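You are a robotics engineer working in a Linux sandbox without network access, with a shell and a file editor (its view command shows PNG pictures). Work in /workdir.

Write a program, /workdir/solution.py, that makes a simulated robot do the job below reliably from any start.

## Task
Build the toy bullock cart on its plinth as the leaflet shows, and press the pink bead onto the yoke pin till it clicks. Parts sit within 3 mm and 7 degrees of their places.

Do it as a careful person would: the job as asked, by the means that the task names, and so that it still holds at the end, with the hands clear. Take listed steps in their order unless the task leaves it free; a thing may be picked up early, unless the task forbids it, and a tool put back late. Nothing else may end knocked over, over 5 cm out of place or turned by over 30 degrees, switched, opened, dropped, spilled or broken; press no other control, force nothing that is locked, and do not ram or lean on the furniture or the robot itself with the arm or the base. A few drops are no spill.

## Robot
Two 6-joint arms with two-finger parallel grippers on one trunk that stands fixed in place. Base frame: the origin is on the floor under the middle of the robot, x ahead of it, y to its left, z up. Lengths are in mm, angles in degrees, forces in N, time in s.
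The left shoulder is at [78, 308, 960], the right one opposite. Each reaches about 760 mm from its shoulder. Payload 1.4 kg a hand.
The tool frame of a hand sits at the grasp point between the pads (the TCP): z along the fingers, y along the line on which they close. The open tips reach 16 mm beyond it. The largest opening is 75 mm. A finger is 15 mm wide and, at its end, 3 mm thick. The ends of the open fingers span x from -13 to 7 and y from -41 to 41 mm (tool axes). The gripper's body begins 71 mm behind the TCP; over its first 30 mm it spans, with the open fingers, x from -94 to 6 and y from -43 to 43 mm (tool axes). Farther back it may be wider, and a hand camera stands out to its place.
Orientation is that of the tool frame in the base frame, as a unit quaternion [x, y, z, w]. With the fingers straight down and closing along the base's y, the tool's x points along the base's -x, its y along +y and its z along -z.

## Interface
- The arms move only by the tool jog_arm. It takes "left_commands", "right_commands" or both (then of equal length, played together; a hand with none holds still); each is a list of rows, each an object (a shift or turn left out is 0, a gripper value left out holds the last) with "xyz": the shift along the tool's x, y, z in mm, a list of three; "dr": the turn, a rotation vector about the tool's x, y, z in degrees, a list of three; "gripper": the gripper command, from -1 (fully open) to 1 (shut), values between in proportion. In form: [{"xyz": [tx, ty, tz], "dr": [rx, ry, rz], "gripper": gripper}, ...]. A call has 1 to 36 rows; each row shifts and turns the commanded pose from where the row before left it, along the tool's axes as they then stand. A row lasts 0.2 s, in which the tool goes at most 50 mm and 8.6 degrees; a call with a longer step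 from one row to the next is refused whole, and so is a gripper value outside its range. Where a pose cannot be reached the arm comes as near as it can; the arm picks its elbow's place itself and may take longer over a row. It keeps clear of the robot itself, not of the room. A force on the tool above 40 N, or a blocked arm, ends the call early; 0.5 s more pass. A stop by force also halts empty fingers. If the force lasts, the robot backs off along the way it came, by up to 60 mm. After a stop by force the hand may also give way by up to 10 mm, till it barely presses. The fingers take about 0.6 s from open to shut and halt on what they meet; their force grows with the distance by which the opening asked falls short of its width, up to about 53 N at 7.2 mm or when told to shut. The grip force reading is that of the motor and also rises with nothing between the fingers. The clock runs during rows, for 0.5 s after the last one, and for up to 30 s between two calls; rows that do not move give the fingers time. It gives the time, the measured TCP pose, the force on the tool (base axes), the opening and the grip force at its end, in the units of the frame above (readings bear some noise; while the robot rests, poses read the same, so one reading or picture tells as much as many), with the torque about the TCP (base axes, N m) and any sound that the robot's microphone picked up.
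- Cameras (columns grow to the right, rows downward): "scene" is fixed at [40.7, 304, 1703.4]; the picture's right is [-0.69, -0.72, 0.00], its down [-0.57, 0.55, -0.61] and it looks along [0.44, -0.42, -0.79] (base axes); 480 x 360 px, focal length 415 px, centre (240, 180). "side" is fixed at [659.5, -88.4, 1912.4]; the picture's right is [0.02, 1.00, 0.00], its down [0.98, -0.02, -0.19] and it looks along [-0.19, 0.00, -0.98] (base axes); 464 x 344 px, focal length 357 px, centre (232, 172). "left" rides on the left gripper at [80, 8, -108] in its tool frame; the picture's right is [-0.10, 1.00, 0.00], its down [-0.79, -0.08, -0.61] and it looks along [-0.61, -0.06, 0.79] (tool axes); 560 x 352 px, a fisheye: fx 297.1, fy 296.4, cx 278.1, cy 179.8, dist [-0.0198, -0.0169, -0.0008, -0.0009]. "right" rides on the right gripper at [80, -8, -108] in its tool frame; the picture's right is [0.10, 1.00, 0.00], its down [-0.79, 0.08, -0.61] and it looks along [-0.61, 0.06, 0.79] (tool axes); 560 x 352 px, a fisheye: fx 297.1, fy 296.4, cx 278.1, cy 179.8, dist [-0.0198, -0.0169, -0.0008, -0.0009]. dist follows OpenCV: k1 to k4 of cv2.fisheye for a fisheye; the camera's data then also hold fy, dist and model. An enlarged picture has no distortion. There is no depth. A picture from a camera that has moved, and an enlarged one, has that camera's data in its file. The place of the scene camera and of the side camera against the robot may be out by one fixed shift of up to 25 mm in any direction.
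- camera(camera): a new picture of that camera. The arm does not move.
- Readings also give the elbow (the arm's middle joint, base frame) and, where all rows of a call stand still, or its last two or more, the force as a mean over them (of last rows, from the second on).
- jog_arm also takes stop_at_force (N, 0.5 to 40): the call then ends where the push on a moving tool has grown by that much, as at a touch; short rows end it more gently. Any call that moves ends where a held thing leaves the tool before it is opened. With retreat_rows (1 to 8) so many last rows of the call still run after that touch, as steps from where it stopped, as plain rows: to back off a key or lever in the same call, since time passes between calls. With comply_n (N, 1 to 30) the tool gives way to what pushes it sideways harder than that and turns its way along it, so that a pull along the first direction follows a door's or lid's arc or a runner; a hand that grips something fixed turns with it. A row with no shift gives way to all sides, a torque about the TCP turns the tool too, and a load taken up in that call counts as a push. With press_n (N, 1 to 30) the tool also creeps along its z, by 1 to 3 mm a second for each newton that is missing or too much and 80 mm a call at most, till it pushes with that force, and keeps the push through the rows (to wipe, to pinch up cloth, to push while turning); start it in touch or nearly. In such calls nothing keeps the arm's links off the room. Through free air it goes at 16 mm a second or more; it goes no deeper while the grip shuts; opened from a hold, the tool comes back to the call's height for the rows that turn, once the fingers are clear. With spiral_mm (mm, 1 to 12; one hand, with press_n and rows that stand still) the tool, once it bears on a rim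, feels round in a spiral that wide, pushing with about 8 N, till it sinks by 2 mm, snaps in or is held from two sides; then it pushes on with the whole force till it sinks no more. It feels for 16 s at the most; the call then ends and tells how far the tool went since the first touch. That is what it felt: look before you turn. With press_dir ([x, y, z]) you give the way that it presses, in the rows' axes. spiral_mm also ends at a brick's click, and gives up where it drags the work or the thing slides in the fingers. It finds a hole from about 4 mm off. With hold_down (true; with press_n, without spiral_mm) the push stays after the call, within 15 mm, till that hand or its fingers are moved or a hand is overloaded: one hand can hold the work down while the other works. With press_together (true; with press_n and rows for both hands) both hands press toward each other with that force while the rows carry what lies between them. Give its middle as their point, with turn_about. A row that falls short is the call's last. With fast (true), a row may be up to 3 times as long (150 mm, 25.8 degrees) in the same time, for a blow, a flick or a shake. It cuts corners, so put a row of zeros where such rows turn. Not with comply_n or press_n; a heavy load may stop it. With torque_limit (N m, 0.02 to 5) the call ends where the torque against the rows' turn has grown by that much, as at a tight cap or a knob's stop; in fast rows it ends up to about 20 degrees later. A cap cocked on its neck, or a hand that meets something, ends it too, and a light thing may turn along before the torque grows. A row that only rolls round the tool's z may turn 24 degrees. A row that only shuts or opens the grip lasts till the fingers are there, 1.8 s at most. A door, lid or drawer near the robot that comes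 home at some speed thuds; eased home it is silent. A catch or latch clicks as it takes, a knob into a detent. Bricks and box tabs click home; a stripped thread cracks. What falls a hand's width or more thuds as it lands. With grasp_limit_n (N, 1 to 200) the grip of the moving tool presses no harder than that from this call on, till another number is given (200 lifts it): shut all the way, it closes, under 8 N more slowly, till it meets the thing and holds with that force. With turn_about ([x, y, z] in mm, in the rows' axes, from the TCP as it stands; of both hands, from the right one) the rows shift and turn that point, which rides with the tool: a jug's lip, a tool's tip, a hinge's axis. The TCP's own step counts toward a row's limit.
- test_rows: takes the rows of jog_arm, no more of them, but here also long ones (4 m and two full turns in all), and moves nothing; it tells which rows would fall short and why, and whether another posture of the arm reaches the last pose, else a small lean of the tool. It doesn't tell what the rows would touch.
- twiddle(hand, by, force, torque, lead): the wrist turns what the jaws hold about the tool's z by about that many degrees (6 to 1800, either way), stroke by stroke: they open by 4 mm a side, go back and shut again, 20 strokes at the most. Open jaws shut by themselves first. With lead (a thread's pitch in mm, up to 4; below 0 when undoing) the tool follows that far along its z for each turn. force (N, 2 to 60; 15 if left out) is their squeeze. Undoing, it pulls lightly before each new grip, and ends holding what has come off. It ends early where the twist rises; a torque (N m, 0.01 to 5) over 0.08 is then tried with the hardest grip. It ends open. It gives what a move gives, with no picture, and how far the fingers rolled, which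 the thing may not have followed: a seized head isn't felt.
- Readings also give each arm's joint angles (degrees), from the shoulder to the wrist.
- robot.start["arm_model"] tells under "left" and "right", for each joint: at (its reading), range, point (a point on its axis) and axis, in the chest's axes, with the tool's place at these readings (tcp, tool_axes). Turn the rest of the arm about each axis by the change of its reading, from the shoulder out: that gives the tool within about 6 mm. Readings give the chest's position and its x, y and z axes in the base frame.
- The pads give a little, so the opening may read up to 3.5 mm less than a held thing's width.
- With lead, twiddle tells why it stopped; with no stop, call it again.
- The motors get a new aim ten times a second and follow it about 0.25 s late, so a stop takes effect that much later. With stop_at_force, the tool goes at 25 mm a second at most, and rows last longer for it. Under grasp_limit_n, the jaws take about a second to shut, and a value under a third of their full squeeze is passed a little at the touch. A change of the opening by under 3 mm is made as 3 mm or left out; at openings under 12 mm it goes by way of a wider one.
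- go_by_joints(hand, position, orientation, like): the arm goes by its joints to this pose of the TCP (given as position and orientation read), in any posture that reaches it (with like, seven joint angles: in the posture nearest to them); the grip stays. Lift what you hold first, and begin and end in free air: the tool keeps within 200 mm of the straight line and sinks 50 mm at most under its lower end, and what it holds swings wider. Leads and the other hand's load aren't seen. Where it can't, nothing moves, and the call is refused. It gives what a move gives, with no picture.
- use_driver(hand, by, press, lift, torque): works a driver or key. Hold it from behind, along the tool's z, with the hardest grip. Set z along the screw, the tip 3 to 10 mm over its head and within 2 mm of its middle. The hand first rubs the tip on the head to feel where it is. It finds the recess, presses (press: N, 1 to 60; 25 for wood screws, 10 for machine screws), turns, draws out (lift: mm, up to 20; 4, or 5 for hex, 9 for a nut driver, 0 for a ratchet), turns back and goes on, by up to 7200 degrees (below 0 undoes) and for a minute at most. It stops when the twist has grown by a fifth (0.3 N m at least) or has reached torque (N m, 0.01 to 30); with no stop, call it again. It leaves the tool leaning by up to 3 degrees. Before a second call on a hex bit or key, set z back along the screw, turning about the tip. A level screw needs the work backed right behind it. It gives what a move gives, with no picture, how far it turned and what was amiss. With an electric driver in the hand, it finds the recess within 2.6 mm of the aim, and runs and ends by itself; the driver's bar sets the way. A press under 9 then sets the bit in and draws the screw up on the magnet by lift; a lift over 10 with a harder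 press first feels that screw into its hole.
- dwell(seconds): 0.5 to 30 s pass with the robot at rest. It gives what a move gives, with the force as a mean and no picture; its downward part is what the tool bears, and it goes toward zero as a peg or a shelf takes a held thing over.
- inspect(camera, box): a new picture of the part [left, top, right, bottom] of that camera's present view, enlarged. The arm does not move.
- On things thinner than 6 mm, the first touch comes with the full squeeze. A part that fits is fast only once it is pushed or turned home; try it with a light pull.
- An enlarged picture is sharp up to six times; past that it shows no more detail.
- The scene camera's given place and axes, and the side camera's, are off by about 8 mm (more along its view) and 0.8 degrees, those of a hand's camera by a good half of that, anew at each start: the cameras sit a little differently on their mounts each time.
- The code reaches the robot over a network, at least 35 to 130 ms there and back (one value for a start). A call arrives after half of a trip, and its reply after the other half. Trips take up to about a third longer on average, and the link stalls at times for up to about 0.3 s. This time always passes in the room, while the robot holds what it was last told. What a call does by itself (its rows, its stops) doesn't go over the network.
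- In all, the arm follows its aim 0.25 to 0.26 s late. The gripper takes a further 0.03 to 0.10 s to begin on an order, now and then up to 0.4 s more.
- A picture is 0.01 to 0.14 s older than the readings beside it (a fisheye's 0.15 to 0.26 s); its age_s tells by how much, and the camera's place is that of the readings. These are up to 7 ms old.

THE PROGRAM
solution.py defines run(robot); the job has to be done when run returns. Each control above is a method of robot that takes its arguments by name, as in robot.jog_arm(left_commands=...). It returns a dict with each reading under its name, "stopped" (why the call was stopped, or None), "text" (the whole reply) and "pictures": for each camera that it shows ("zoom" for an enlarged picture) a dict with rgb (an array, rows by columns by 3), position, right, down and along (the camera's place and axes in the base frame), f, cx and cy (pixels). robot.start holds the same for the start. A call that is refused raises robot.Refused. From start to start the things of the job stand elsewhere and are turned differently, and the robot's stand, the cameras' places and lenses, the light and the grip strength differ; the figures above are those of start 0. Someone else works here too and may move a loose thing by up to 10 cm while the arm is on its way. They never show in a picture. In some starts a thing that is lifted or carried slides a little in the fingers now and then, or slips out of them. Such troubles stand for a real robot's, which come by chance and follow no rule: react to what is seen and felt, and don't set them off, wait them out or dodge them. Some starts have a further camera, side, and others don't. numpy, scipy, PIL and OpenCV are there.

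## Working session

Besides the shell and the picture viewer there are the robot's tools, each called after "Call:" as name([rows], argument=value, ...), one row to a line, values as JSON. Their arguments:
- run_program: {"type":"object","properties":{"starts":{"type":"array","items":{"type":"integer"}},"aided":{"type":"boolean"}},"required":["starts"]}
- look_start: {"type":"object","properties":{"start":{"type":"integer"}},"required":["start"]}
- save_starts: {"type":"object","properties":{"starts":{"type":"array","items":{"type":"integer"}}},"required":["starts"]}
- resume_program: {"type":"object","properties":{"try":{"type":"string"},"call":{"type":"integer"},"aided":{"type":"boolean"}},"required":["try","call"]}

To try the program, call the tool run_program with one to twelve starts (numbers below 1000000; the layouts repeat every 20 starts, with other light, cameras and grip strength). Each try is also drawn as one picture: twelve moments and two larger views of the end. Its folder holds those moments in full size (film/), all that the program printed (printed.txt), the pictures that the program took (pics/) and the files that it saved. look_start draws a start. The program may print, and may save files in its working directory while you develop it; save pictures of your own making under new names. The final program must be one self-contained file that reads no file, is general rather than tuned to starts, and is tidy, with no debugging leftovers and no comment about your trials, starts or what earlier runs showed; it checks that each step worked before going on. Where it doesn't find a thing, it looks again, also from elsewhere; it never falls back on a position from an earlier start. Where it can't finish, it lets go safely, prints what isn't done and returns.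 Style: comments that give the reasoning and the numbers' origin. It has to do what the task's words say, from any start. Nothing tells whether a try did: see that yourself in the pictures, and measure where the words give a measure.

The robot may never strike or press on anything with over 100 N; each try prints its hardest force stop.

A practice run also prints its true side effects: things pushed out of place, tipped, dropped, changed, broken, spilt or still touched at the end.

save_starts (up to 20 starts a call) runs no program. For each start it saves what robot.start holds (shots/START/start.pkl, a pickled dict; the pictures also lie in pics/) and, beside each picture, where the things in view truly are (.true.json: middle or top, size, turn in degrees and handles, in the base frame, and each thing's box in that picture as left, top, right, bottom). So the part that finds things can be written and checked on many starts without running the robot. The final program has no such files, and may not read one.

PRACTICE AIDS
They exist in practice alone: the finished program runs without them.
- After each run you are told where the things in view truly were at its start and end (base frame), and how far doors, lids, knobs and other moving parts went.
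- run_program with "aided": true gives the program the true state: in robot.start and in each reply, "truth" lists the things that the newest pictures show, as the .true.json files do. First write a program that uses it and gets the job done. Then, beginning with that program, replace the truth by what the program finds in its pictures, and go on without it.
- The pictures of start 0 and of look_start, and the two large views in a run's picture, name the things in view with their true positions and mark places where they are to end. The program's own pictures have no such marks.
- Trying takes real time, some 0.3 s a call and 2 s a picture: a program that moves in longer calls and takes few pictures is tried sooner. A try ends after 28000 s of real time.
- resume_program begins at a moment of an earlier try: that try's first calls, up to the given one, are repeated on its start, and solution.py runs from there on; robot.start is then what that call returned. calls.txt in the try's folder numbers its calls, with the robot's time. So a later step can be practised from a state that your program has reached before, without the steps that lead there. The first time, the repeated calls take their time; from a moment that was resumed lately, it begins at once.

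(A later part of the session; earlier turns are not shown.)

View /workdir/runs/032_start46/film.png

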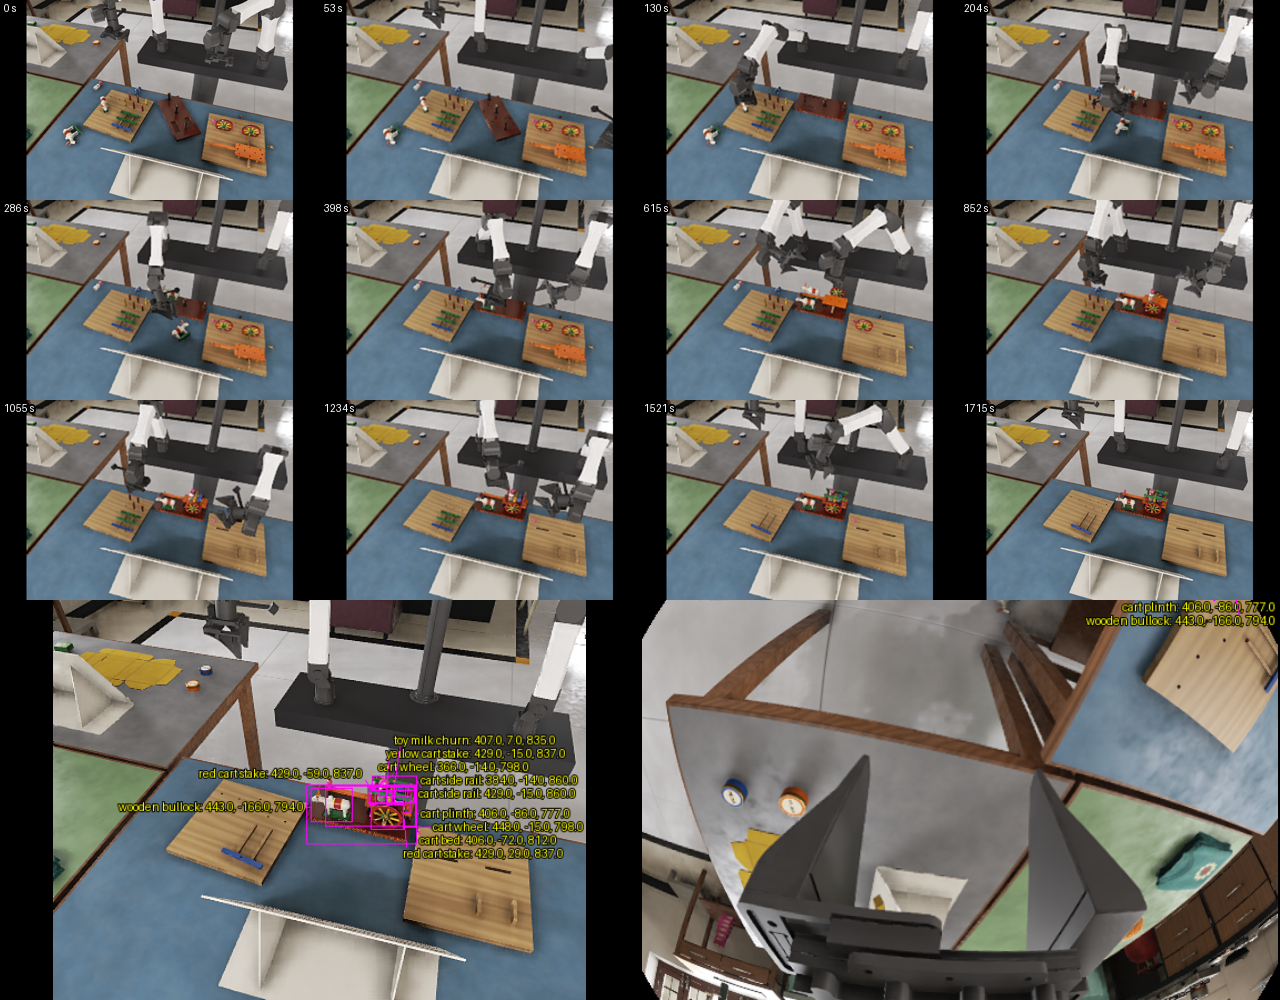

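```bash
cd /workdir; awk -F'[][ ]' '$2>=40 && $2<=180' runs/032_start46/log.txt | cut -c1-220
```

```text
[43 117/213]     look right j0 plint 0.89
[43 117/213] CHECKPOINT 43 0
[43 117/215]    tightness [0.0]
[43 117/215] pick bullock right cost 0.8 direct w 28.2 at [ 542. -472.  812.] z [ 0.08 -0.27 -0.96] grasp [-11.   2.  55.] q [-11.  59.  56.  57. -12. -53.]
[43 117/215]    opening 12.0 [-0.29 -0.84 -1.   -1.08]
[45 123/223]     look right j0 bullo 0.73
[47 126/228]     look right j0 bullo 0.67
[47 126/228]       trim [[0.2, -6.5, -4.4]] [-0.73  0.    1.07 -1.94  0.    0.  ] False
[48 127/229]       trim [[-2.4, -0.3, -5.4]] [ 0.    0.    1.32 -1.07 -0.28  0.  ] False
[49 129/231]       trim [[1.1, 0.7, 1.0]] [0. 0. 0. 0. 0. 0.] True
[50 129/232]     look right j0 bullo 0.63
[50 129/232]       trim [[1.5, 0.5, 2.1]] [ 0.   -0.04 -0.47  0.    0.    1.82] False
[51 130/234]       nudge blocked [ 0.  -0.1  1.7  0.   0.   0.4]
[53 131/237]     look right j0 bullo 0.68
[53 131/237]       trim [[-8.5, 1.9, -8.6]] [-0.01  0.    1.76  0.    0.    0.59] False
[54 132/239]       trim [[-0.3, 0.7, 0.2]] [0. 0. 0. 0. 0. 0.] True
[54 132/239]   grasp error [-0.1  0.6 -0.4] [-0.8  0.9 -1.8]
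[55 134/242]   width 25.5
[56 136/247] fit bullock at [ 370. -145.  749.] z [-0.27  0.09 -0.96] q [ 18.  36.  99.  60.   6. 107.]
[56 136/247]    rooms [19.5 18.5 17.8 20. ] [0.6 0.6 0.6 0.6]
[58 145/271]     look right j0 plint 0.80 bullo 0.75
[58 145/271]    miss [[12.14, 5.92, 31.79], [12.35, 6.95, 26.51]] was [[9.1, -1.5, 25.9], [9.1, -1.5, 24.1]] [ 2.5 -4.5 -0.8] sd [0.67 0.43 1.02]
[59 151/283]    views 27 [(8.8, [0.24, -0.89, -0.39]), (9.1, [-0.0, -0.92, -0.39]), (9.1, [0.25, -0.94, -0.21])] took [ 0.24 -0.89 -0.39]
[60 151/285]     look left j0 plint 0.68 bullo 0.75
[60 151/285]    miss [[11.18, 6.21, 31.31], [11.4, 6.9, 25.85]] was [[11.6, 5.7, 31.8], [11.8, 6.6, 26.5]] [ 2.8 -4.6 -0.5] sd [0.54 0.29 0.36]
[61 152/289]       trim [[-4.6, -0.6, -11.4], [-4.8, -0.6, -11.5]] [ 0.    0.    0.   -0.43  0.16 -0.26] False
[62 154/292]       trim [[-9.4, -2.0, -10.4], [-9.6, -2.0, -11.0]] [ 0.   -0.    1.24 -0.61  0.19  0.  ] False
[63 155/296]       trim [[-4.2, -1.1, -6.3], [-4.5, -1.1, -6.9]] [ 0. -0.  0.  0.  0.  0.] True
[64 155/298]     look right j0 plint 0.81 bullo 0.70
[64 155/298]    miss [[-0.94, 5.35, 14.21], [-0.94, 5.57, 14.23]] was [[-1.1, 4.2, 12.3], [-1.1, 4.5, 12.9]] [ 1.2  0.  -0.2] sd [0.32 0.24 0.69]
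[65 155/300]     look left j0 plint 0.71 bullo 0.73
[65 155/300]    miss [[-0.62, 5.13, 12.88], [-0.62, 5.19, 12.8]] was [[-0.9, 5.3, 14.2], [-0.9, 5.6, 14.2]] [ 1.4 -0.1 -0.1] sd [0.38 0.22 0.28]
[65 155/300]       trim [[-5.1, -0.6, -6.9], [-5.2, -0.6, -6.8]] [ 0.    0.    0.    0.14  0.2  -0.19] False
[66 157/304]       trim [[-4.5, -0.9, -7.0], [-4.5, -0.9, -7.1]] [0. 0. 0. 0. 0. 0.] True
[67 159/309]    stabbed [[-1.13, -0.17, 0.51], [-1.13, -0.15, 0.5]] lag [-0.   1.1 -0.5 -1.4 -0.1  0. ]
[68 159/311]     look right j0 plint 0.81 bullo 0.72
[68 159/311]    miss [[0.08, 1.02, 1.91], [0.08, 1.09, 1.58]] was [[-1.1, -0.2, 0.5], [-1.1, -0.2, 0.5]] [-0.3 -0.3 -0.1] sd [0.49 0.41 0.88]
[69 159/313]     look left j0 plint 0.72 bullo 0.74
[69 159/313]    miss [[0.41, 0.44, 1.24], [0.41, 0.31, 0.73]] was [[0.1, 1.0, 1.9], [0.1, 1.1, 1.6]] [-0.5 -0.4  0.1] sd [0.42 0.26 0.3 ]
[72 163/320]     look right j0 plint 0.80 bullo 0.82
[72 163/320]    miss [[0.52, 0.88, 0.3], [0.52, 0.84, 0.38]] was [[-0.0, 0.1, 0.6], [0.0, -0.1, 0.6]] [0.1 0.1 0. ] sd [0.55 0.67 1.11]
[73 163/323]     look left j0 plint 0.68 bullo 0.78
[73 163/323]    miss [[0.7, 0.6, 0.42], [0.7, 0.42, 0.49]] was [[0.5, 0.9, 0.3], [0.5, 0.8, 0.4]] [-0.   0.1  0.1] sd [0.35 0.41 0.4 ]
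[73 163/323] CHECKPOINT 73 1
[73 163/327]    tightness [5.0]
[73 163/327] pick bullock right cost 22.0 direct w 23.2 at [ 711. -536.  768.] z [ 0.74 -0.17 -0.65] grasp [-5. 14. -7.] q [-19.  73.  57.   0.   9. -85.]
[73 163/327]    opening 0.0 [ 1.24  3.02  6.33 11.81]
[75 176/341]     look right j0 bullo 0.70
[77 178/345]     look right j0 bullo 0.63
[77 178/345]       trim [[-0.4, 4.6, -6.7]] [0.   0.4  0.   0.   1.42 2.47] False
[78 180/346]       trim [[1.1, 3.0, 0.7]] [ 0.    0.    0.    0.    1.03 -0.82] False
[79 181/348]       trim [[-0.4, 1.7, 0.1]] [0. 0. 0. 0. 0. 0.] True
[80 181/349]     look right j0 bullo 0.62
[80 181/349]       trim [[-0.2, -1.0, 1.0]] [0. 0. 0. 0. 0. 0.] True
[80 181/349]   grasp error [ 0.9 -1.  -0.7] [ 0.7  2.1 -1.7]
[81 183/351]   width 5.9
[83 185/355]     look right j0 bullo 0.10
[83 185/355]    roll 0 of -47 0.1 left -137.0
[83 185/355]     look right j0 bullo 0.09
[83 185/355]    roll -8 of -47 0.09 left -129.1
[83 185/355]     look right j0 bullo 0.11
[83 185/355]    roll -16 of -47 0.11 left -121.6
[83 185/356]     look right j0 bullo 0.10
[83 185/356]    roll -23 of -47 0.1 left -113.5
[83 185/356]     look right j1 bullo 0.55
[83 185/356]    roll -31 of -47 0.55 left -89.4
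[83 185/356]     look right j0 bullo 0.65
[83 185/356]    roll -39 of -47 0.65 left -88.5
[83 185/356]     look right j0 bullo 0.67
[83 185/356]    roll -47 of -47 0.67 left -88.4
[83 185/356] put bullock at [566. -97. 753.] up [-0. -1.  0.] z [ 0.29  0.03 -0.96]
[85 192/367]     look right j0 bullo 0.77
[89 197/377]     look right j0 bullo 0.75
[89 197/379]    tightness [0.2]
[89 197/379] pick bullock right cost 22.7 via w 6.8 at [ 539. -122.  767.] z [-0.02  0.58 -0.81] grasp [-24.  13.  26.] q [ 14.  60.  64.  48.  35. -78.]
[89 197/379]    opening 0.0 [1.97 3.46 4.31 3.12]
[91 204/388]     look right j0 bullo 0.77
[93 207/394]     look right j1 bullo 0.70
[93 207/394]       trim [[7.7, 27.0, -15.2]] [ 2.75  2.22  0.   -5.7   0.    0.  ] False
[94 209/396]       trim [[-4.4, 3.1, -16.0]] [ 0.    2.04  0.   -0.8   1.46  0.  ] False
[95 210/398]       nudge blocked [ 0.   1.6 -0.1  0.2  0.   0. ]
[97 211/401]     look right j3 bullo 0.78
[97 211/401]       trim [[7.8, 29.2, -15.2]] [ 2.82  2.42  0.   -6.43  0.    0.  ] False
[98 213/403]       trim [[-5.4, -0.5, -14.4]] [0.   1.57 0.   0.   0.39 0.45] False
[99 214/404]       trim [[-6.1, -2.7, -14.4]] [ 0.    1.43  0.    0.   -0.42  3.3 ] False
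[100 215/406]       trim [[-6.7, -2.8, -14.0]] [ 0.    1.04  0.75  0.   -0.2   0.  ] False
[101 217/408]       trim [[-6.9, -3.4, -13.7]] [ 0.    0.88  0.92  0.   -0.41  0.  ] False
[102 218/410]       trim [[-7.2, -4.0, -13.7]] [ 0.    0.78  1.07  0.   -0.58  0.  ] False
[104 219/413]     look right j3 bullo 0.76
[104 219/413]       trim [[7.9, 30.1, -13.0]] [ 2.71  2.53  0.   -7.25  0.    0.  ] False
[105 221/416]       trim [[-10.1, -1.4, -13.4]] [0.   0.58 1.41 0.   0.78 0.  ] False
[106 223/417]       nudge blocked [ 0.3  0.7 -0.3  3.4 -0.6  0.1]
[107 224/418] TROUBLE the fingers do not get round the bullock
[109 227/422] CHECKPOINT 109 1
[111 230/427]     look right j0 bullo 0.06
[111 230/427]     find bullock True (array([641., -25., 753.]), array([ 0.14, -0.99,  0.01])) ['8748 0.78 4291']
[111 230/431]    tightness [1.6]
[111 230/431] pick bullock right cost 22.3 via w 28.2 at [617. -36. 764.] z [ 0.55  0.28 -0.79] grasp [-11.  11.  50.] q [25. 65. 58. 17.  1. 18.]
[111 230/431]    opening 0.0 [1.05 1.31 1.63 2.06]
[113 239/441]     look right j0 bullo 0.74
[115 242/445]     look right j0 bullo 0.66
[115 242/445]       trim [[3.6, 6.1, -0.5]] [ 0.    0.5   0.   -2.08  1.41  0.  ] False
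[116 243/447]       trim [[1.5, 4.6, 1.3]] [ 0.    0.    0.29 -1.37  1.22  0.  ] False
[117 245/449]       trim [[2.2, 4.8, 2.5]] [ 0.    0.03  0.   -1.16  1.21  0.  ] False
[118 246/450]       trim [[2.4, 3.4, 1.4]] [ 0.    0.    0.31 -1.47  0.72  0.  ] False
[119 247/452]       trim [[-1.1, 0.5, -0.7]] [0. 0. 0. 0. 0. 0.] True
[120 247/453]     look right j0 bullo 0.66
[120 247/453]       trim [[-1.3, 4.0, 0.7]] [ 0.    0.   -0.02  0.    0.74  2.82] False
[121 249/454]       trim [[-0.8, 0.8, 0.4]] [0. 0. 0. 0. 0. 0.] True
[121 249/454]   grasp error [ 0.5  0.9 -0.5] [-0.1  2.6 -2. ]
[122 250/455]   width 25.7
[123 252/458] put bullock at [607. -23. 740.] up [0. 0. 1.] z [ 0.34  0.92 -0.2 ]
[125 257/468]     look right j0 bullo 0.78
[129 264/477]     look right j0 bullo 0.16
[129 264/478]     find bullock False  ['4490 0.44 332', '4793 0.42 258']
[131 269/486]     look left j0 bullo 0.07
[131 269/487]     find bullock True (array([555., -43., 756.]), array([-0.73, -0.68,  0.09])) ['7474 0.65 2575', '5853 0.33 202']
[131 269/488]    tightness [0.5]
[131 269/488] pick bullock right cost 5.3 direct w 28.2 at [563. -70. 774.] z [ 0.57  0.55 -0.61] grasp [-14.  -6.  57.] q [ 15.  50. 104. -27.  21.  52.]
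[131 269/488]    opening 0.0 [-0.08  0.17  1.03  2.51]
[133 276/497]     look right j0 bullo 0.15
[133 276/498]     find bullock True (array([569., -44., 753.]), array([-0.58, -0.81,  0.01])) ['8344 0.76 3315', '6223 0.40 369']
[133 276/501]    tightness [0.1]
[133 276/501] pick bullock right cost 13.5 via w 6.8 at [573. -28. 765.] z [ 0.43  0.6  -0.68] grasp [ 20. -12.  27.] q [ 25.  54.  85.  -4.  21. -26.]
[133 276/501]    opening 4.0 [4.71 4.69 5.08 5.58]
[136 290/514]     look right j0 bullo 0.71
[138 293/519]     look right j3 bullo 0.75
[138 293/519]       trim [[18.5, 22.9, -15.9]] [  1.27   4.82   0.   -12.51   0.     0.  ] False
[139 295/522]       trim [[-7.7, 0.6, -16.2]] [0.   1.41 0.   0.62 1.36 0.  ] False
[140 296/523]       nudge blocked [0.  0.9 0.  1.8 0.5 0.2]
[142 297/526]     look right j0 bullo 0.18
[142 297/526] TROUBLE the bullock is not between the fingers
[146 304/535]     look right j0 plint 0.71 bullo 0.80 bullo 0.14
[146 304/535] CHECKPOINT 146 1
[148 309/542]     look right j0 wheel 0.12 bullo 0.09
[148 309/543]     find bullock True (array([607.,  -2., 754.]), array([-0.31, -0.95,  0.03])) ['9604 0.76 4453']
[148 309/545]    tightness [1.0]
[148 309/545] pick bullock right cost 15.6 via w 28.2 at [622. -14. 765.] z [ 0.64 -0.01 -0.77] grasp [ -4. -11.  50.] q [ 30.  70.  49.  23. -18.  43.]
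[148 309/545]    opening 12.0 [2.62 2.17 1.38 1.1 ]
[150 318/553]     look right j0 bullo 0.68
[152 320/557]     look right j0 bullo 0.62
[152 320/557]       trim [[3.2, -0.1, -2.2]] [ 0.    0.    1.08 -2.16 -0.56  0.  ] False
[153 322/558]       trim [[3.8, 0.4, 0.3]] [ 0.    0.    0.52 -1.66 -0.52  0.  ] False
[154 323/559]       trim [[3.4, 0.9, 0.5]] [ 0.    0.    0.42 -1.5  -0.31  0.  ] False
[155 325/560]       trim [[0.6, -1.3, -1.3]] [ 0.    0.    0.44 -0.59 -0.47  0.  ] False
[156 326/561]       trim [[0.6, -1.2, 0.2]] [0. 0. 0. 0. 0. 0.] True
[156 326/561]   grasp error [-1.  -0.9  0.2] [-0.6  2.2  0.1]
[157 327/563]   width 25.8
[158 329/566] put bullock at [593.   3. 740.] up [0. 0. 1.] z [ 0.35  0.92 -0.2 ]
[160 336/578]     look right j0 bullo 0.78
[164 342/588]     look right j0 bullo 0.80
[164 342/589]    tightness [0.0]
[164 342/589] pick bullock right cost 1.0 direct w 28.3 at [592.   2. 790.] z [ 0.43  0.26 -0.86] grasp [-3. -2. 50.] q [ 37.  58.  69.  18.  -6. -87.]
[164 342/589]    opening 12.0 [-0.33 -0.85 -1.01 -1.09]
[166 345/593]     look right j0 bullo 0.78
[168 348/596]     look right j0 bullo 0.75
[168 348/596]       trim [[0.4, -3.9, -8.3]] [ 0.    0.97  0.   -0.36 -1.19  0.  ] False
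[169 350/598]       trim [[1.0, -1.9, 2.8]] [ 0.    0.   -0.67  0.96 -0.76  0.  ] False
[170 351/599]       trim [[0.3, -0.8, 1.8]] [ 0.    0.   -0.54  0.83 -0.29  0.  ] False
[171 352/600]       trim [[0.7, -0.8, 1.2]] [0. 0. 0. 0. 0. 0.] True
[172 352/601]     look right j0 bullo 0.73
[172 352/601]       trim [[-1.0, 0.9, 1.0]] [0. 0. 0. 0. 0. 0.] True
[172 352/601]   grasp error [-1.3 -0.2 -1.1] [-0.  -2.1 -0.2]
[173 354/603]   width 25.7
[174 356/606] fit bullock at [ 446. -148.  750.] z [ 0.51 -0.04 -0.86] q [ 36.  28. 119.   5. -21. -60.]
[174 356/606]    rooms [19.4 18.2 17.7 20. ] [0. 0. 0. 0.]
[176 359/613]     look right j1 plint 0.50 bullo 0.78
[176 359/613]    miss [[-3.88, 4.0, 20.22], [-3.85, 2.57, 21.81]] was [[-4.9, -5.6, 27.0], [-4.9, -7.1, 26.8]] [-4.6  1.3  1.3] sd [0.43 0.47 1.02]
[177 367/625]    views 21 [(25.3, [-0.21, -0.8, -0.56]), (25.9, [-0.0, -0.83, -0.56]), (26.2, [0.24, -0.89, -0.39])] took [-0.21 -0.8  -0.56]
[178 367/628]     look left j3 plint 0.55 bullo 0.28 bullo 0.69
[178 367/628]    miss [[-4.66, -2.57, 29.16], [-4.61, -4.87, 30.39]] was [[-3.8, 4.9, 20.2], [-3.7, 3.6, 21.8]] [-0.3  1.   1.9] sd [2.14 0.59 1.28]
[179 369/631]       trim [[-0.6, -3.4, -10.6], [0.4, -3.5, -11.2]] [ 0.    0.    0.   -1.2  -0.96  0.59] False
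[180 370/633]       trim [[-3.8, -4.9, -11.8], [-3.5, -4.9, -13.0]] [ 0.    0.    0.   -0.26 -0.6   0.  ] False
```

```bash
cd /workdir; cat src/i_job.py
```

```text
# ---------------------------------------------------------------- picking and fitting

PRESSING = 12       # how much an upright tool matters for a push fit: leaning by 20 degrees it gives 22 N, by 40 only 12 N


def near_fingers(hand, part):
    """Points that a picture of the part at the fingertips has to hold."""
    points, tips = carry(part.pose(), part.shape.extremes), carry(hand.pose(), 10 * Z)
    return np.vstack([points[np.linalg.norm(points - tips, axis=1) < 110], around(tips, 45)])


class Fitting:
    """One go at fitting a held part, while the camera of its hand and that of the other hand watch from two sides."""

    def __init__(self, fitter, hand, station, copy):
        self.fitter, self.hand, self.station, self.copy = fitter, hand, station, copy
        self.part, self.watcher, self.sights, self.pressed = hand.held, None, [], False

    def tool(self, gap):
        """The tool's pose with the part's tips that far before the mouths."""
        station = self.station
        return shift((station.depth + gap) * station.way_out()) @ station.pose() @ self.copy @ inverse(self.part.local)

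    def tips(self):
        return carry(self.part.local @ inverse(self.copy), self.station.tips)

    def course(self, station, height, aside=0):
        """The points of the tool to steer by, where they are with the part that high in a station, and the way out."""
        points = (self.station.lane or self.station).tips
        return (carry(self.part.local @ inverse(self.copy), points), carry(station.pose(), points + height * Z) + aside,
                station.way_out())

    def height(self):
        return self.station.miss(self.part)[:, 2].max()

    def gap(self):
        return self.station.miss(self.part)[:, 2].min() - self.station.depth

    def inside(self):
        """Whether the part is in so far that it would stay. It is then never pulled out again: if it is tilted,
        it locks in its hole and takes the cart along."""
        miss = self.station.miss(self.part)
        return self.pressed or (-8 < self.height() < 0.58 * self.station.depth
                                and np.linalg.norm(miss[:, :2], axis=1).max() < 4 + self.station.play)

    def doubt(self):
        """The covariance of the tips against their base, along the station's axes."""
        axes, tips = self.station.pose()[:3, :3], carry(self.hand.pose(), self.tips())
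        return np.mean([axes.T @ self.part.doubt(self.station.base, tip) @ axes for tip in tips], 0)

    def doubt_across(self):
        return np.sqrt(np.linalg.eigvalsh(self.doubt()[:2, :2])[-1])

    def scene(self):
        """What the pictures have to hold: the part, and enough of the base to tell where the mouths are."""
        middle, base = self.station.mouths().mean(0), self.station.base
        points = carry(base.pose(), base.shape.points[::5])
        return np.vstack([points[np.linalg.norm(points - middle, axis=1) < 100], around(middle, 45), near_fingers(self.hand, self.part)])

    def watch(self, *cameras):
        """Looks through these cameras, or through both."""
        seen, base = {}, self.station.base
        for camera in cameras or [self.hand.camera] + [self.watcher] * (self.watcher is not None):
            before = self.station.miss(self.part)  # DEV
            for thing, support in self.fitter.look(camera, self.scene(), self.part, base).support.items():
                seen[thing] = max(support, seen.get(thing, 0))
            log('   miss', self.station.miss(self.part).round(2).tolist(), 'was', before.round(1).tolist(), (rotvec(self.station.misfit(self.part)) / DEG).round(1), 'sd', np.sqrt(np.diag(self.doubt())).round(2))
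        for thing in base, self.part:
            if not cameras and seen.get(thing, 1) < World.FAIR - 0.05:
                thing.checked = thing is self.hand.held
                raise Trouble(f'the {thing.name} is not where it should be')

    def post_watcher(self):
        """Brings the other camera to where it will tell most about the tips, once they are just before the mouths."""
        fitter, world, hand, station = self.fitter, self.fitter.world, self.hand, self.station
        things, real, home = [self.part, station.base, *hand.fingers], world.remember(), self.tool(-station.depth)

        def judge(camera):
            world.foresee(camera.preview(points), things)
            return 14 * self.doubt_across() + 4 * np.sqrt(self.doubt()[2, 2])

        postures = [joints for joints in hand.joints_for(np.array([self.tool(6), home, home @ shift(-BACK_OFF * Z)]))
                    if np.all(np.isfinite(joints))] + [hand.joints]
        hand.stand(postures[0], hand.width)
        hand.wander(10)
        points = self.scene()
        world.foresee(hand.camera.preview(points), things)
        ranked = fitter.rank_views([fitter.other(hand)], station.mouths().mean(0) + 5 * station.way_out(), (240, 310, 390, 480), 32,
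                                   judge, self.sights, postures)
        world.restore(real)
        camera = fitter.take_view(ranked, self.sights)
        log('   views', len(ranked), [(round(r[0], 1), r[3].round(2).tolist()) for r in ranked[:3]], 'took', camera and self.sights[-1].round(2))
        if camera is not None:
            self.watcher = camera
            self.watch(camera)

    def approach(self):
        """After a long way the hand may be 20 mm off, so it first stops where the part and the fingertips have that room."""
        fitter, hand, gaps = self.fitter, self.hand, np.array([25, 37, 50, 65])
        postures = hand.joints_for(np.array([self.tool(gap) for gap in gaps]))
        centres, radii = fitter.balls(hand, np.nan_to_num(postures), hand.width)
        rooms = Room(fitter.world, self.part).gaps(centres[:, radii < 6], radii[radii < 6], 20)
        log('   rooms', rooms.round(1), hand.strain(postures).round(1))
        fitter.travel(hand, postures[np.argmin(np.minimum(hand.strain(postures), 99) + gaps / 8 - rooms)])
        self.part.loosen(1, 0.3)
        self.watch(self.hand.camera)
        self.post_watcher()

    def line_up(self, aside):
        """Brings the tips before the mouths, till a look finds no more than a small correction to be made."""
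        hand, station = self.hand, self.station
        for count in range(7):
            if Room(self.fitter.world, self.part).crowding(self.tool(-station.depth)[None], [hand.width], station.lift(), 7)[0] == np.inf:
                raise Trouble(f'there is no room for the hand as the {self.part.name} sits in it')
            if self.gap() > 17 or station.tilt(self.part) > (2.2 + 0.7 * count) * DEG:
                # With all joints at work it may stray by 4 mm.
                hand.slide(*[self.tool(self.gap() - 5)] * int(self.gap() > 30), self.tool(13), pace=0.3)
                hand.trim(*self.course(station, station.depth, aside), 7, 1.5)
            else:
                moved = hand.trim(*self.course(station, station.depth, aside), 5, 0.6 if station.lane is None else 1.2)
                if moved < 2.5:
                    return
                if moved == np.inf:
                    self.back_out()
            self.watch()
            if self.doubt_across() > 0.65 and len(self.sights) < 2:
                self.post_watcher()
        raise Trouble(f'the {self.part.name} can not be lined up')

    def back_out(self):
        hand, way, gap = self.hand, self.station.way_out(), self.gap()
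        if gap < -3:
            hand.withdraw((9 - gap) * way, 0.2)
        else:       # by one joint, so that the others keep their aim
            hand.go([hand.led_on(self.tips(), way, max(7 - gap, 4))], 0.2, free=False)
        self.fitter.shaken(hand)

    def wiggle(self, force, sideways):
        """Pushes the part in lightly, with a growing push all round and a twist to and fro."""
        axes, angles = self.station.pose()[:3, :3], np.arange(18) * 60 * DEG
        sizes = np.linspace(0.45, 1, len(angles)) * sideways
        sizes[[0, -1]] = 0
        pushes = np.c_[sizes * np.cos(angles), sizes * np.sin(angles), np.full(len(angles), -force)]
        twists = np.outer(100 * sizes * np.sin(0.75 * angles) * (not self.part.kind.round), Z)
        self.hand.bear(self.tips().mean(0), np.c_[pushes @ axes.T, twists @ axes.T])
        log('   wiggled', self.station.miss(self.part).round(2).tolist())

    def enter(self):
        """Gets the tips into the mouths. After two misses the pictures are taken to be a little off, and it aims aside."""
        hand, station = self.hand, self.station
        for misses, offset in enumerate([(0, 0), (0, 0), (0, 1), (0, -1), (1, 0), (-1, 0)]):
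            aside = 1.2 * station.pose()[:3, :2] @ np.linalg.eigh(self.doubt()[:2, :2])[1] @ offset
            self.line_up(aside)
            hand.stab(*self.course(station, station.depth, aside), min(station.depth + 2, 11))
            log('   stabbed', station.miss(self.part).round(2).tolist(), 'lag', ((hand.aim - hand.joints) / DEG).round(1))
            if self.height() > station.depth - 0.55 * min(station.depth, 11):       # held up on the rim: it feels about
                self.wiggle(1.2, 2.6 if self.part.name == 'bullock' else 1.7)
            self.fitter.shaken(hand, pushed=True)
            if self.gap() < -2:
                self.watch()
                if station.engages(self.part) or self.inside():
                    return
            self.back_out()
            self.watch()
            if misses % 2 == 0:
                self.post_watcher()
        raise Trouble(f'the {self.part.name} does not go in')

    def seat(self):
        """Takes a part that has begun to go in home, or so near that its weight does the rest."""
        hand, station = self.hand, self.station
        falls = station.way_out()[2]
        for count, force in enumerate((0, 0, 2, 3.5)[int(falls > 0.5) + int(self.height() < 3.5):]):
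            if station.miss(self.part)[:, 2].mean() < 1.5 + falls * (0.8 + 0.5 * count) + 2 * self.part.must_click:
                break
            if force:       # the arm gives by about 4 mm a newton
                self.wiggle(force + min(self.height(), 8) / 4, 0.7 + force / 2)
            else:
                hand.slide(*[self.tool(self.gap() + 3)] * count, self.tool(-station.depth - 2), pace=GENTLY, free=False)
                log('   slid', station.miss(self.part).round(2).tolist(), 'lag', ((hand.aim - hand.joints) / DEG).round(1))
            self.fitter.shaken(hand, pushed=True)
            self.watch()

    def follow_lane(self):
        """Takes a wheel home along its lane, by 17 mm at a time and setting it straight before each push.
        At the end it aims beyond its place, and farther with each try."""
        hand, part, lane = self.hand, self.part, self.station.lane

        def tool(height):
            return lane.base.pose() @ lane.local_for(part, height) @ inverse(part.local)

        for count in range(7):
            height = self.height()
            if height < 1.1 + 0.15 * count:
                break
            log('   lane', lane.miss(part).round(1).tolist(), 'tilt %.1f' % (lane.tilt(part) / DEG))
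            if lane.tilt(part) > 1.5 * DEG:
                hand.slide(tool(height), pace=0.3, free=False)
            hand.trim(*self.course(lane, min(self.height(), lane.depth + 2))[:2], tolerance=1.4)
            log('   lane', lane.miss(part).round(1).tolist(), 'tilt %.1f' % (lane.tilt(part) / DEG))
            hand.slide(tool(max(height - 17, -1.5 - count / 2)), pace=GENTLY, free=False)
            log('   slid', self.station.miss(self.part).round(2).tolist(), 'lane', lane.miss(self.part).round(1).tolist(), 'lag', ((hand.aim - hand.joints) / DEG).round(1))
            self.fitter.shaken(hand, pushed=True)
            self.watch()

    def press_home(self):
        """Presses ever harder, within the 6 to 30 N that push fits need, till there is a click. The robot ends the call
        where the wrist gives by 20 degrees; a push that leans a little toward the tool's own direction puts that off."""
        hand, self.pressed = self.hand, True
        way = unit(0.35 * hand.pose()[:3, 2] - self.station.way_out())
        try:
            for force in (11, 14, 17, 20, 24, 29, 34):
                if self.part.must_click:
                    hand.bear(self.tips()[0], [np.r_[force * way, 0, 0, 0]])
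                    log('   pressed', force, self.station.miss(self.part).round(2).tolist(), self.part.must_click)
            hand.relax()
        except Trouble:
            if hand.held is None:
                raise
        self.fitter.shaken(hand)
        if self.part.must_click:
            raise Trouble(f'the {self.part.name} does not click')

    def let_go(self):
        station, part, height = self.station, self.part, max(self.height(), 0)
        self.fitter.release(self.hand, station.base)
        self.fitter.shaken(self.hand)
        fall = height * station.way_out()[2] / 2
        station.assume(part, height - fall, 1 + fall)
        self.watch()
        part.checked = station.engages(part) if part.must_click else station.holds(part)
        if not part.checked:
            raise Trouble(f'the {part.name} does not sit right')

    def run(self, begun=False):
        """Fits the part, or only takes it home if it has begun to go in. From the side the wrist is too soft
        to press; a part that has to click is then left on its pin, to be taken anew from above."""
        log('fit', self.part.name, 'at', self.station.pose()[:3, 3].round(), 'z', self.tool(0)[:3, 2].round(2), 'q', (self.hand.joints_for(self.tool(0)) / DEG).round())
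        if not begun:
            self.approach()
        try:
            if not begun:
                self.enter()
            elif not self.part.must_click:
                self.post_watcher()
            if self.part.must_click and (begun or angle_between(self.hand.pose()[:3, 2], -Z) < 25 * DEG):
                self.press_home()
            elif self.station.lane is not None:
                self.follow_lane()
            else:
                self.seat()
            if not self.inside():
                raise Trouble(f'the {self.part.name} does not go home')
        except Trouble:
            if self.hand.held is not None and self.inside():
                self.let_go()
            elif self.hand.held is not None:
                self.hand.withdraw(max(20 - self.gap(), 10) * self.station.way_out(), 0.2)
                self.fitter.shaken(self.hand)
            raise
        self.let_go()


class Fitter(Robot):
    """Takes parts from where they lie to where they are wanted."""

    def __init__(self, robot):
        super().__init__(robot)
        self.fitted = {}        # station: part

    def shaken(self, hand, pushed=False):
        """After a touch, the hand may have bent, the part slid in it and the plinth shifted. While it is pushed on,
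        the bed rocks on its posts by up to 7 degrees."""
        hand.wander(30)
        if hand.held is not None:
            hand.held.loosen(1.5, 0.5)
< truncated lines 279-392 >
...(3, 1)), openings)
        hand.grip(openings[np.argmax(np.minimum(gaps, 2.5))])
        hand.withdraw(-BACK_OFF * hand.pose()[:3, 2])

    def bring(self, part, goals):
        """Takes a part to one of the goals, if need be by way of other places, and returns that goal.
        With no goals, any place that is out of the way will do."""
        for _ in range(5):
            if part.parent in self.hands:
                hand, route = part.parent, Route(self.world, self.hands, part, goals, 14)
            else:
                begun = [goal for goal in goals or [] if goal.depth and part in self.world.scenery and goal.engages(part)]
                hand, route = self.grasp(part, begun or goals)
                if begun and (part.must_click or begun[0].engages(part)):
                    Fitting(self, hand, begun[0], begun[0].copy_for(part)).run(begun=True)
                    return begun[0]
                hand.slide(shift(35 * Z) @ hand.pose(), pace=0.3, free=False)
                if route.pivot is not None and not part.kind.round:
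                    self.see_roll(hand, route.pivot)
            station, copy = route.put(hand)
            if station.depth:
                Fitting(self, hand, station, copy).run()
            else:
                self.put_down(hand, station, copy)
            if goals is None or (station in goals and not part.must_click):
                return station
        raise Trouble(f'the {part.name} got no nearer to its place')


# ---------------------------------------------------------------- the job

def leaflet_steps(world):
    """The parts in the leaflet's order, each with its places."""
    plinth, bed, sides = world.plinth, world.bed, (1, -1)

    def pair(x):
        return [(x, 0, 0), (-x, 0, 0)]

    def on_deck(xs, ys):
        return [Station(bed, shift(x, y, DECK), 9) for x in xs for y in ys]

    def on_axle(side):
        """A wheel hangs so low that its rim would catch the plinth's side. So from there on it is held high,
        which rocks the bed by half of what its pegs allow. Askew by over 3 degrees it locks, so it is steered
        by two points of its axis."""
        local = along(side * Y, (0, side * (BOLSTER + HUB + 0.5), AXLE_Z))
        lane = Station(plinth, on_posts @ turn(X, side * 3 * DEG) @ local, 28, [-HUB * Z, 28 * Z])
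        return Station(bed, local, 40, [-HUB * Z], 0.8, lane)

    stakes, on_posts = np.multiply(STAKE_Y, sides), shift(BED_X, 0, POST_TOP)
    return [('bullock', [Station(plinth, shift(POCKET_X, side * POCKET_Y, POCKET_FLOOR), SLAB - POCKET_FLOOR, pair(34), 0.7)
                         for side in sides]),
            ('bed', [Station(plinth, on_posts, 8.7, pair(PEG_X))]),
            ('wheel', [on_axle(side) for side in sides]),
            ('linchpin', [Station(bed, shift(0, side * PIN_Y, AXLE_Z + 4.87), 11) for side in sides]),
            ('driver', on_deck([RIDER_X], [0])),
            ('churn', on_deck([-RIDER_X], [0])),
            ('yellow stake', on_deck([0], stakes)),
            ('red stake', on_deck([STAKE_X, -STAKE_X], stakes)),
            ('rail', [Station(bed, shift(0, y, DECK + STAKE_TOP), 12.2, pair(STAKE_X)) for y in stakes]),
            ('yoke', [Station(bed, shift(YOKE_X, 0, POLE_TOP) @ turn(Z, 90 * DEG), 16.6, pair(20))]),
            ('bead', [Station(bed, shift(YOKE_X, 0, 15), 10, [(0, 0, 0)])])]


class Job(Fitter):
    PATIENCE = 7        # tries at one step
    # While the second of each pair is in its place, the first can't have left its own.
    HELD_BY = {'bed': 'wheel', 'wheel': 'linchpin', 'yellow stake': 'rail', 'red stake': 'rail', 'yoke': 'bead'}

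    def __init__(self, robot):
        super().__init__(robot)
        self.steps, self.plinth_ready, self.failures = leaflet_steps(self.world), False, collections.Counter()
        for name, stations in self.steps:
            for part in self.world.named(name):
                part.seats = [(station.base, station.local) for station in stations]

    def loose_parts(self):
        return [part for part in self.world.parts if part not in self.world.racked]

    def survey(self):
        world = self.world
        self.search([world.left_tray, world.right_tray, world.plinth] + self.loose_parts())
        for thing in [world.left_tray, world.right_tray] + self.loose_parts() + [world.plinth]:
            self.locate(thing)

    def plinth_places(self):
        """The plinth's own pose, and others near the table's edge in which it is clear of the trays. Each has a cost:
        for the move, for tight room, and for loose parts that would have to be cleared away."""
        world, yaws = self.world, turn(Z, np.arange(-180, 180, 5) * DEG)
        x, y, k = (grid.ravel() for grid in np.meshgrid((0, 12, 25, 45), np.arange(-180, 240, 5), np.arange(len(yaws))))
        edge = world.table.shape.points[:, 0].min() + abs(yaws[k, 0, :2]) @ PLINTH_HALF
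        poses = world.table.pose() @ shift(np.c_[edge + x, y, 0 * x]) @ yaws[k]
        rims = np.vstack([carry(thing.pose(), thing.shape.points[::3]) for thing in (world.left_tray, world.right_tray)])
        gaps = outside_cart(carry(inverse(poses), rims[abs(rims[:, 2] - TABLE_TOP - 8) < 4])).min(1)
        costs = 3 + 12 * np.exp(-gaps / 6)
        order = np.argsort(costs + x / 15)
        order = order[gaps[order] > 4]
        order = order[np.unique((k // 3 + 100 * (y // 30))[order], return_index=True)[1]]      # the best of each neighbourhood
        poses, costs = np.vstack([world.plinth.pose()[None], poses[order]]), np.r_[0, costs[order]]
        for part in self.loose_parts():
            costs += 3 * (outside_cart(carry(inverse(poses) @ part.pose(), part.shape.extremes)).min(1) < 14)
        return poses, costs

    def choose_plinth_place(self):
        """The plinth is loose, and mostly stands where the arms reach it only at full stretch. This imagines the whole
        job done at each of its places, and returns the one where that is easiest; None if that is where it stands."""
        world, hands = self.world, self.hands
        places, costs = self.plinth_places()
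        world.plinth_stops, real = places[1::len(places) // 40 + 1], world.remember()
        work = [(world.plinth, Station(None, world.plinth.pose()))] + [
            pair for name, stations in self.steps for pair in zip(world.named(name), stations)]
        picks = [Route(world, hands, part, [], 14).table(Station(None, part.pose(), 12), True).min(-1) for part, _ in work]
        bead, pin = work[-1]
        work, picks = work + [(bead, Station(pin.base, pin.local, upright=PRESSING))], picks + [np.zeros(picks[-1].shape)]
        world.scenery = [world.plinth]
        for (part, station), pick in zip(work, picks):
            route = Route(world, hands, part, [], 5)
            tools, copies = (station.pose() @ route.grasps.tools).reshape(-1, 4, 4), route.grasps.tools.shape[1]
            tools, grasps = tools[tools[:, 2, 2] < 0.1], np.flatnonzero(tools[:, 2, 2] < 0.1) // copies
            crowding = route.room.crowding(tools, route.opening(route.grasps.widths[grasps], station), station.lift())
            moves, best = places @ inverse(world.plinth.pose()), np.full(len(places), 25.0)
            for hand, own in zip(hands, pick):
                # A loose part can be put down and taken anew in any other way.
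                anew = np.inf if part in world.racked else Route.REGRASP + (3 if np.isfinite(own).any() else 12)
                totals = crowding + route.grasps.costs[grasps] / 2 + np.minimum(own[grasps], anew)
                order = np.argsort(totals)[:np.sum(totals < 25)]
                order = order[np.unique(np.round(3 * tools[order, :3, 1:3]), axis=0, return_index=True)[1]]     # one for each direction
                best = np.minimum(best, (totals[order] + awkwardness(hand, moves[:, None] @ tools[order], (
                    moves[:, :3, :3] @ station.lift())[:, None], station.upright)).min(1, initial=np.inf))
            best[0] *= part is not world.plinth
            costs += best + best ** 2 / 20      # one hard step is worse than several that are a little awkward
            if part is not world.plinth:
                part.parent, part.local = station.base, station.local
                world.scenery.append(part)
        world.restore(real)
        log('plinth to', places[costs.argmin()][:3, 3].round(), (rotvec(places[costs.argmin()]) / DEG).round(), 'cost %.0f stay %.0f of %d' % (costs.min(), costs[0], len(costs)))
        return places[costs.argmin()] if costs.argmin() else None

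    def place_plinth(self):
        world = self.world
        self.survey()
        place = self.choose_plinth_place()
        world.plinth_place = world.plinth.pose() if place is None else place
        for part in self.loose_parts():
            if outside_cart(carry(inverse(world.plinth_place) @ part.pose(), part.shape.extremes)).min() < 14:
                self.bring(part, None)
        if place is not None:
            self.bring(world.plinth, [Station(None, place)])
        self.plinth_ready = True

    def add_part(self, name, stations):
        free = [station for station in stations if station not in self.fitted]
        parts = [part for part in self.world.named(name) if part not in self.fitted.values()]
        # What is in hand or half fitted comes first; of racked parts the nearest, which frees the way to the others.
        # After repeated failures another one has its turn.
        parts.sort(key=lambda part: (part.parent not in self.hands + [free[0].base], len(part.grips) // 3, part.middle()[0]))
        part = parts[0]
        self.locate(free[0].base)
        self.locate(part)
        there = [station for station in free if part.parent not in self.hands and station.holds(part)]
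        station = there[0] if there else self.bring(part, free)
        part.hand_over(station.base)
        self.fitted[station] = part

    def audit(self):
        """Looks the cart over from near by. A part that two views fail to show in its place, and none does, counts as
        loose again. Returns whether there is no such part."""
        world, unsure, misses, sights = self.world, dict(self.fitted), collections.Counter(), []
        self.locate(world.plinth)
        while unsure and len(sights) < 5:
            parts = list(unsure.values())
            points = np.vstack([around(part.middle(), min(part.shape.reach, 60) + 20) for part in parts])
            camera = self.view(parts, points, (250, 320), 42, sights)
            if camera is None:
                break
            self.shaken(camera.hand)
            for station, part in unsure.items():
                station.assume(part, 0.5, 1.5)
            support = self.look(camera, points, world.plinth, *parts).support
            for station, part in list(unsure.items()):
                if support.get(part, 0) > part.good - 0.1 and station.holds(part):
                    del unsure[station]
                elif part in support:
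                    log('   unsure', part.name, round(support[part], 2), station.miss(part).round(1).tolist(), round(station.tilt(part) / DEG))
                    misses[part] += 1
        firm = {part.name for station, part in self.fitted.items() if station not in unsure}
        amiss = {station: part for station, part in unsure.items() if misses[part] > 1 and self.HELD_BY.get(part.name) not in firm}
        for station, part in amiss.items():
            log('TROUBLE', 'audit', part.name)
            part.checked = False
            del self.fitted[station]
        return not amiss

    def free_hands(self, let_go):
        """Gets both hands into free air; a held part is put down if so wanted."""
        for hand in self.hands:
            if hand.held is not None:
                hand.withdraw(15 * Z)
                hand.held.jolt(1)
            elif Room(self.world).arm_gaps(hand, hand.joints[None], [hand.width])[0] < 8:
                hand.grip(np.clip(hand.width + 9, 13, OPEN))
                hand.withdraw(-BACK_OFF * hand.pose()[:3, 2])
        for hand in self.hands:
            if hand.held is not None and let_go:
                self.bring(hand.held, None)

    def next_step(self):
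        if not self.plinth_ready:
            return 'plinth', self.place_plinth
        for name, stations in self.steps:
            if not all(station in self.fitted for station in stations):
                return name, lambda: self.add_part(name, stations)
        return 'check', self.audit

    def build(self):
        """Does the first step that isn't done, till the finished cart has passed its check. After every second failure
        the part is taken anew, and the cart is checked."""
        failed = False
        while True:
            name, step = self.next_step()
            try:
                if failed:
                    failed, anew = False, self.failures[name] % 2 == 0
                    self.free_hands(anew)
                    if anew and self.fitted and not self.audit():
                        continue
                checkpoint(self)
                passed = step()
                if passed:
                    return
                if name == 'check':
                    raise Trouble('not all parts are seen in their places')
                self.failures[name] = max(0, self.failures[name] - 2)
            except (Trouble, ValueError) as trouble:        # the latter from a picture with next to nothing in it
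                log('TROUBLE', trouble if isinstance(trouble, Trouble) else __import__('traceback').format_exc())
                self.failures[name], failed = self.failures[name] + 1, True
                if self.failures[name] >= self.PATIENCE:
                    raise Trouble(trouble)

    def undone(self):
        return [name for name, stations in self.steps for station in stations if station not in self.fitted]

    def stand_clear(self):
        """Puts down what is held and takes both hands away. Where that fails, a hand lets go just above what lies under it."""
        for last_resort in (False, False, True):
            try:
                for hand in self.hands:
                    if last_resort and hand.held is not None:
                        points = carry(hand.held.pose(), hand.held.shape.extremes)
                        hand.withdraw((3 - (points[:, 2] - self.world.ground(points)).min()) * Z, GENTLY)
                        self.release(hand, None)
                self.free_hands(True)
                for hand in self.hands:
                    self.park(hand)
                return
            except (Trouble, ValueError):
                continue


def run(robot):
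    job = Job(robot)
    try:
        job.build()
        print('The cart is built, and the bead has clicked.')
    except Trouble as trouble:
        print(f'Gave up, because {trouble}. Not done: {", ".join(job.undone()) or "the last check"}.')
    job.stand_clear()


def log(*words):
    print(*words)


def checkpoint(job):
    pass
```

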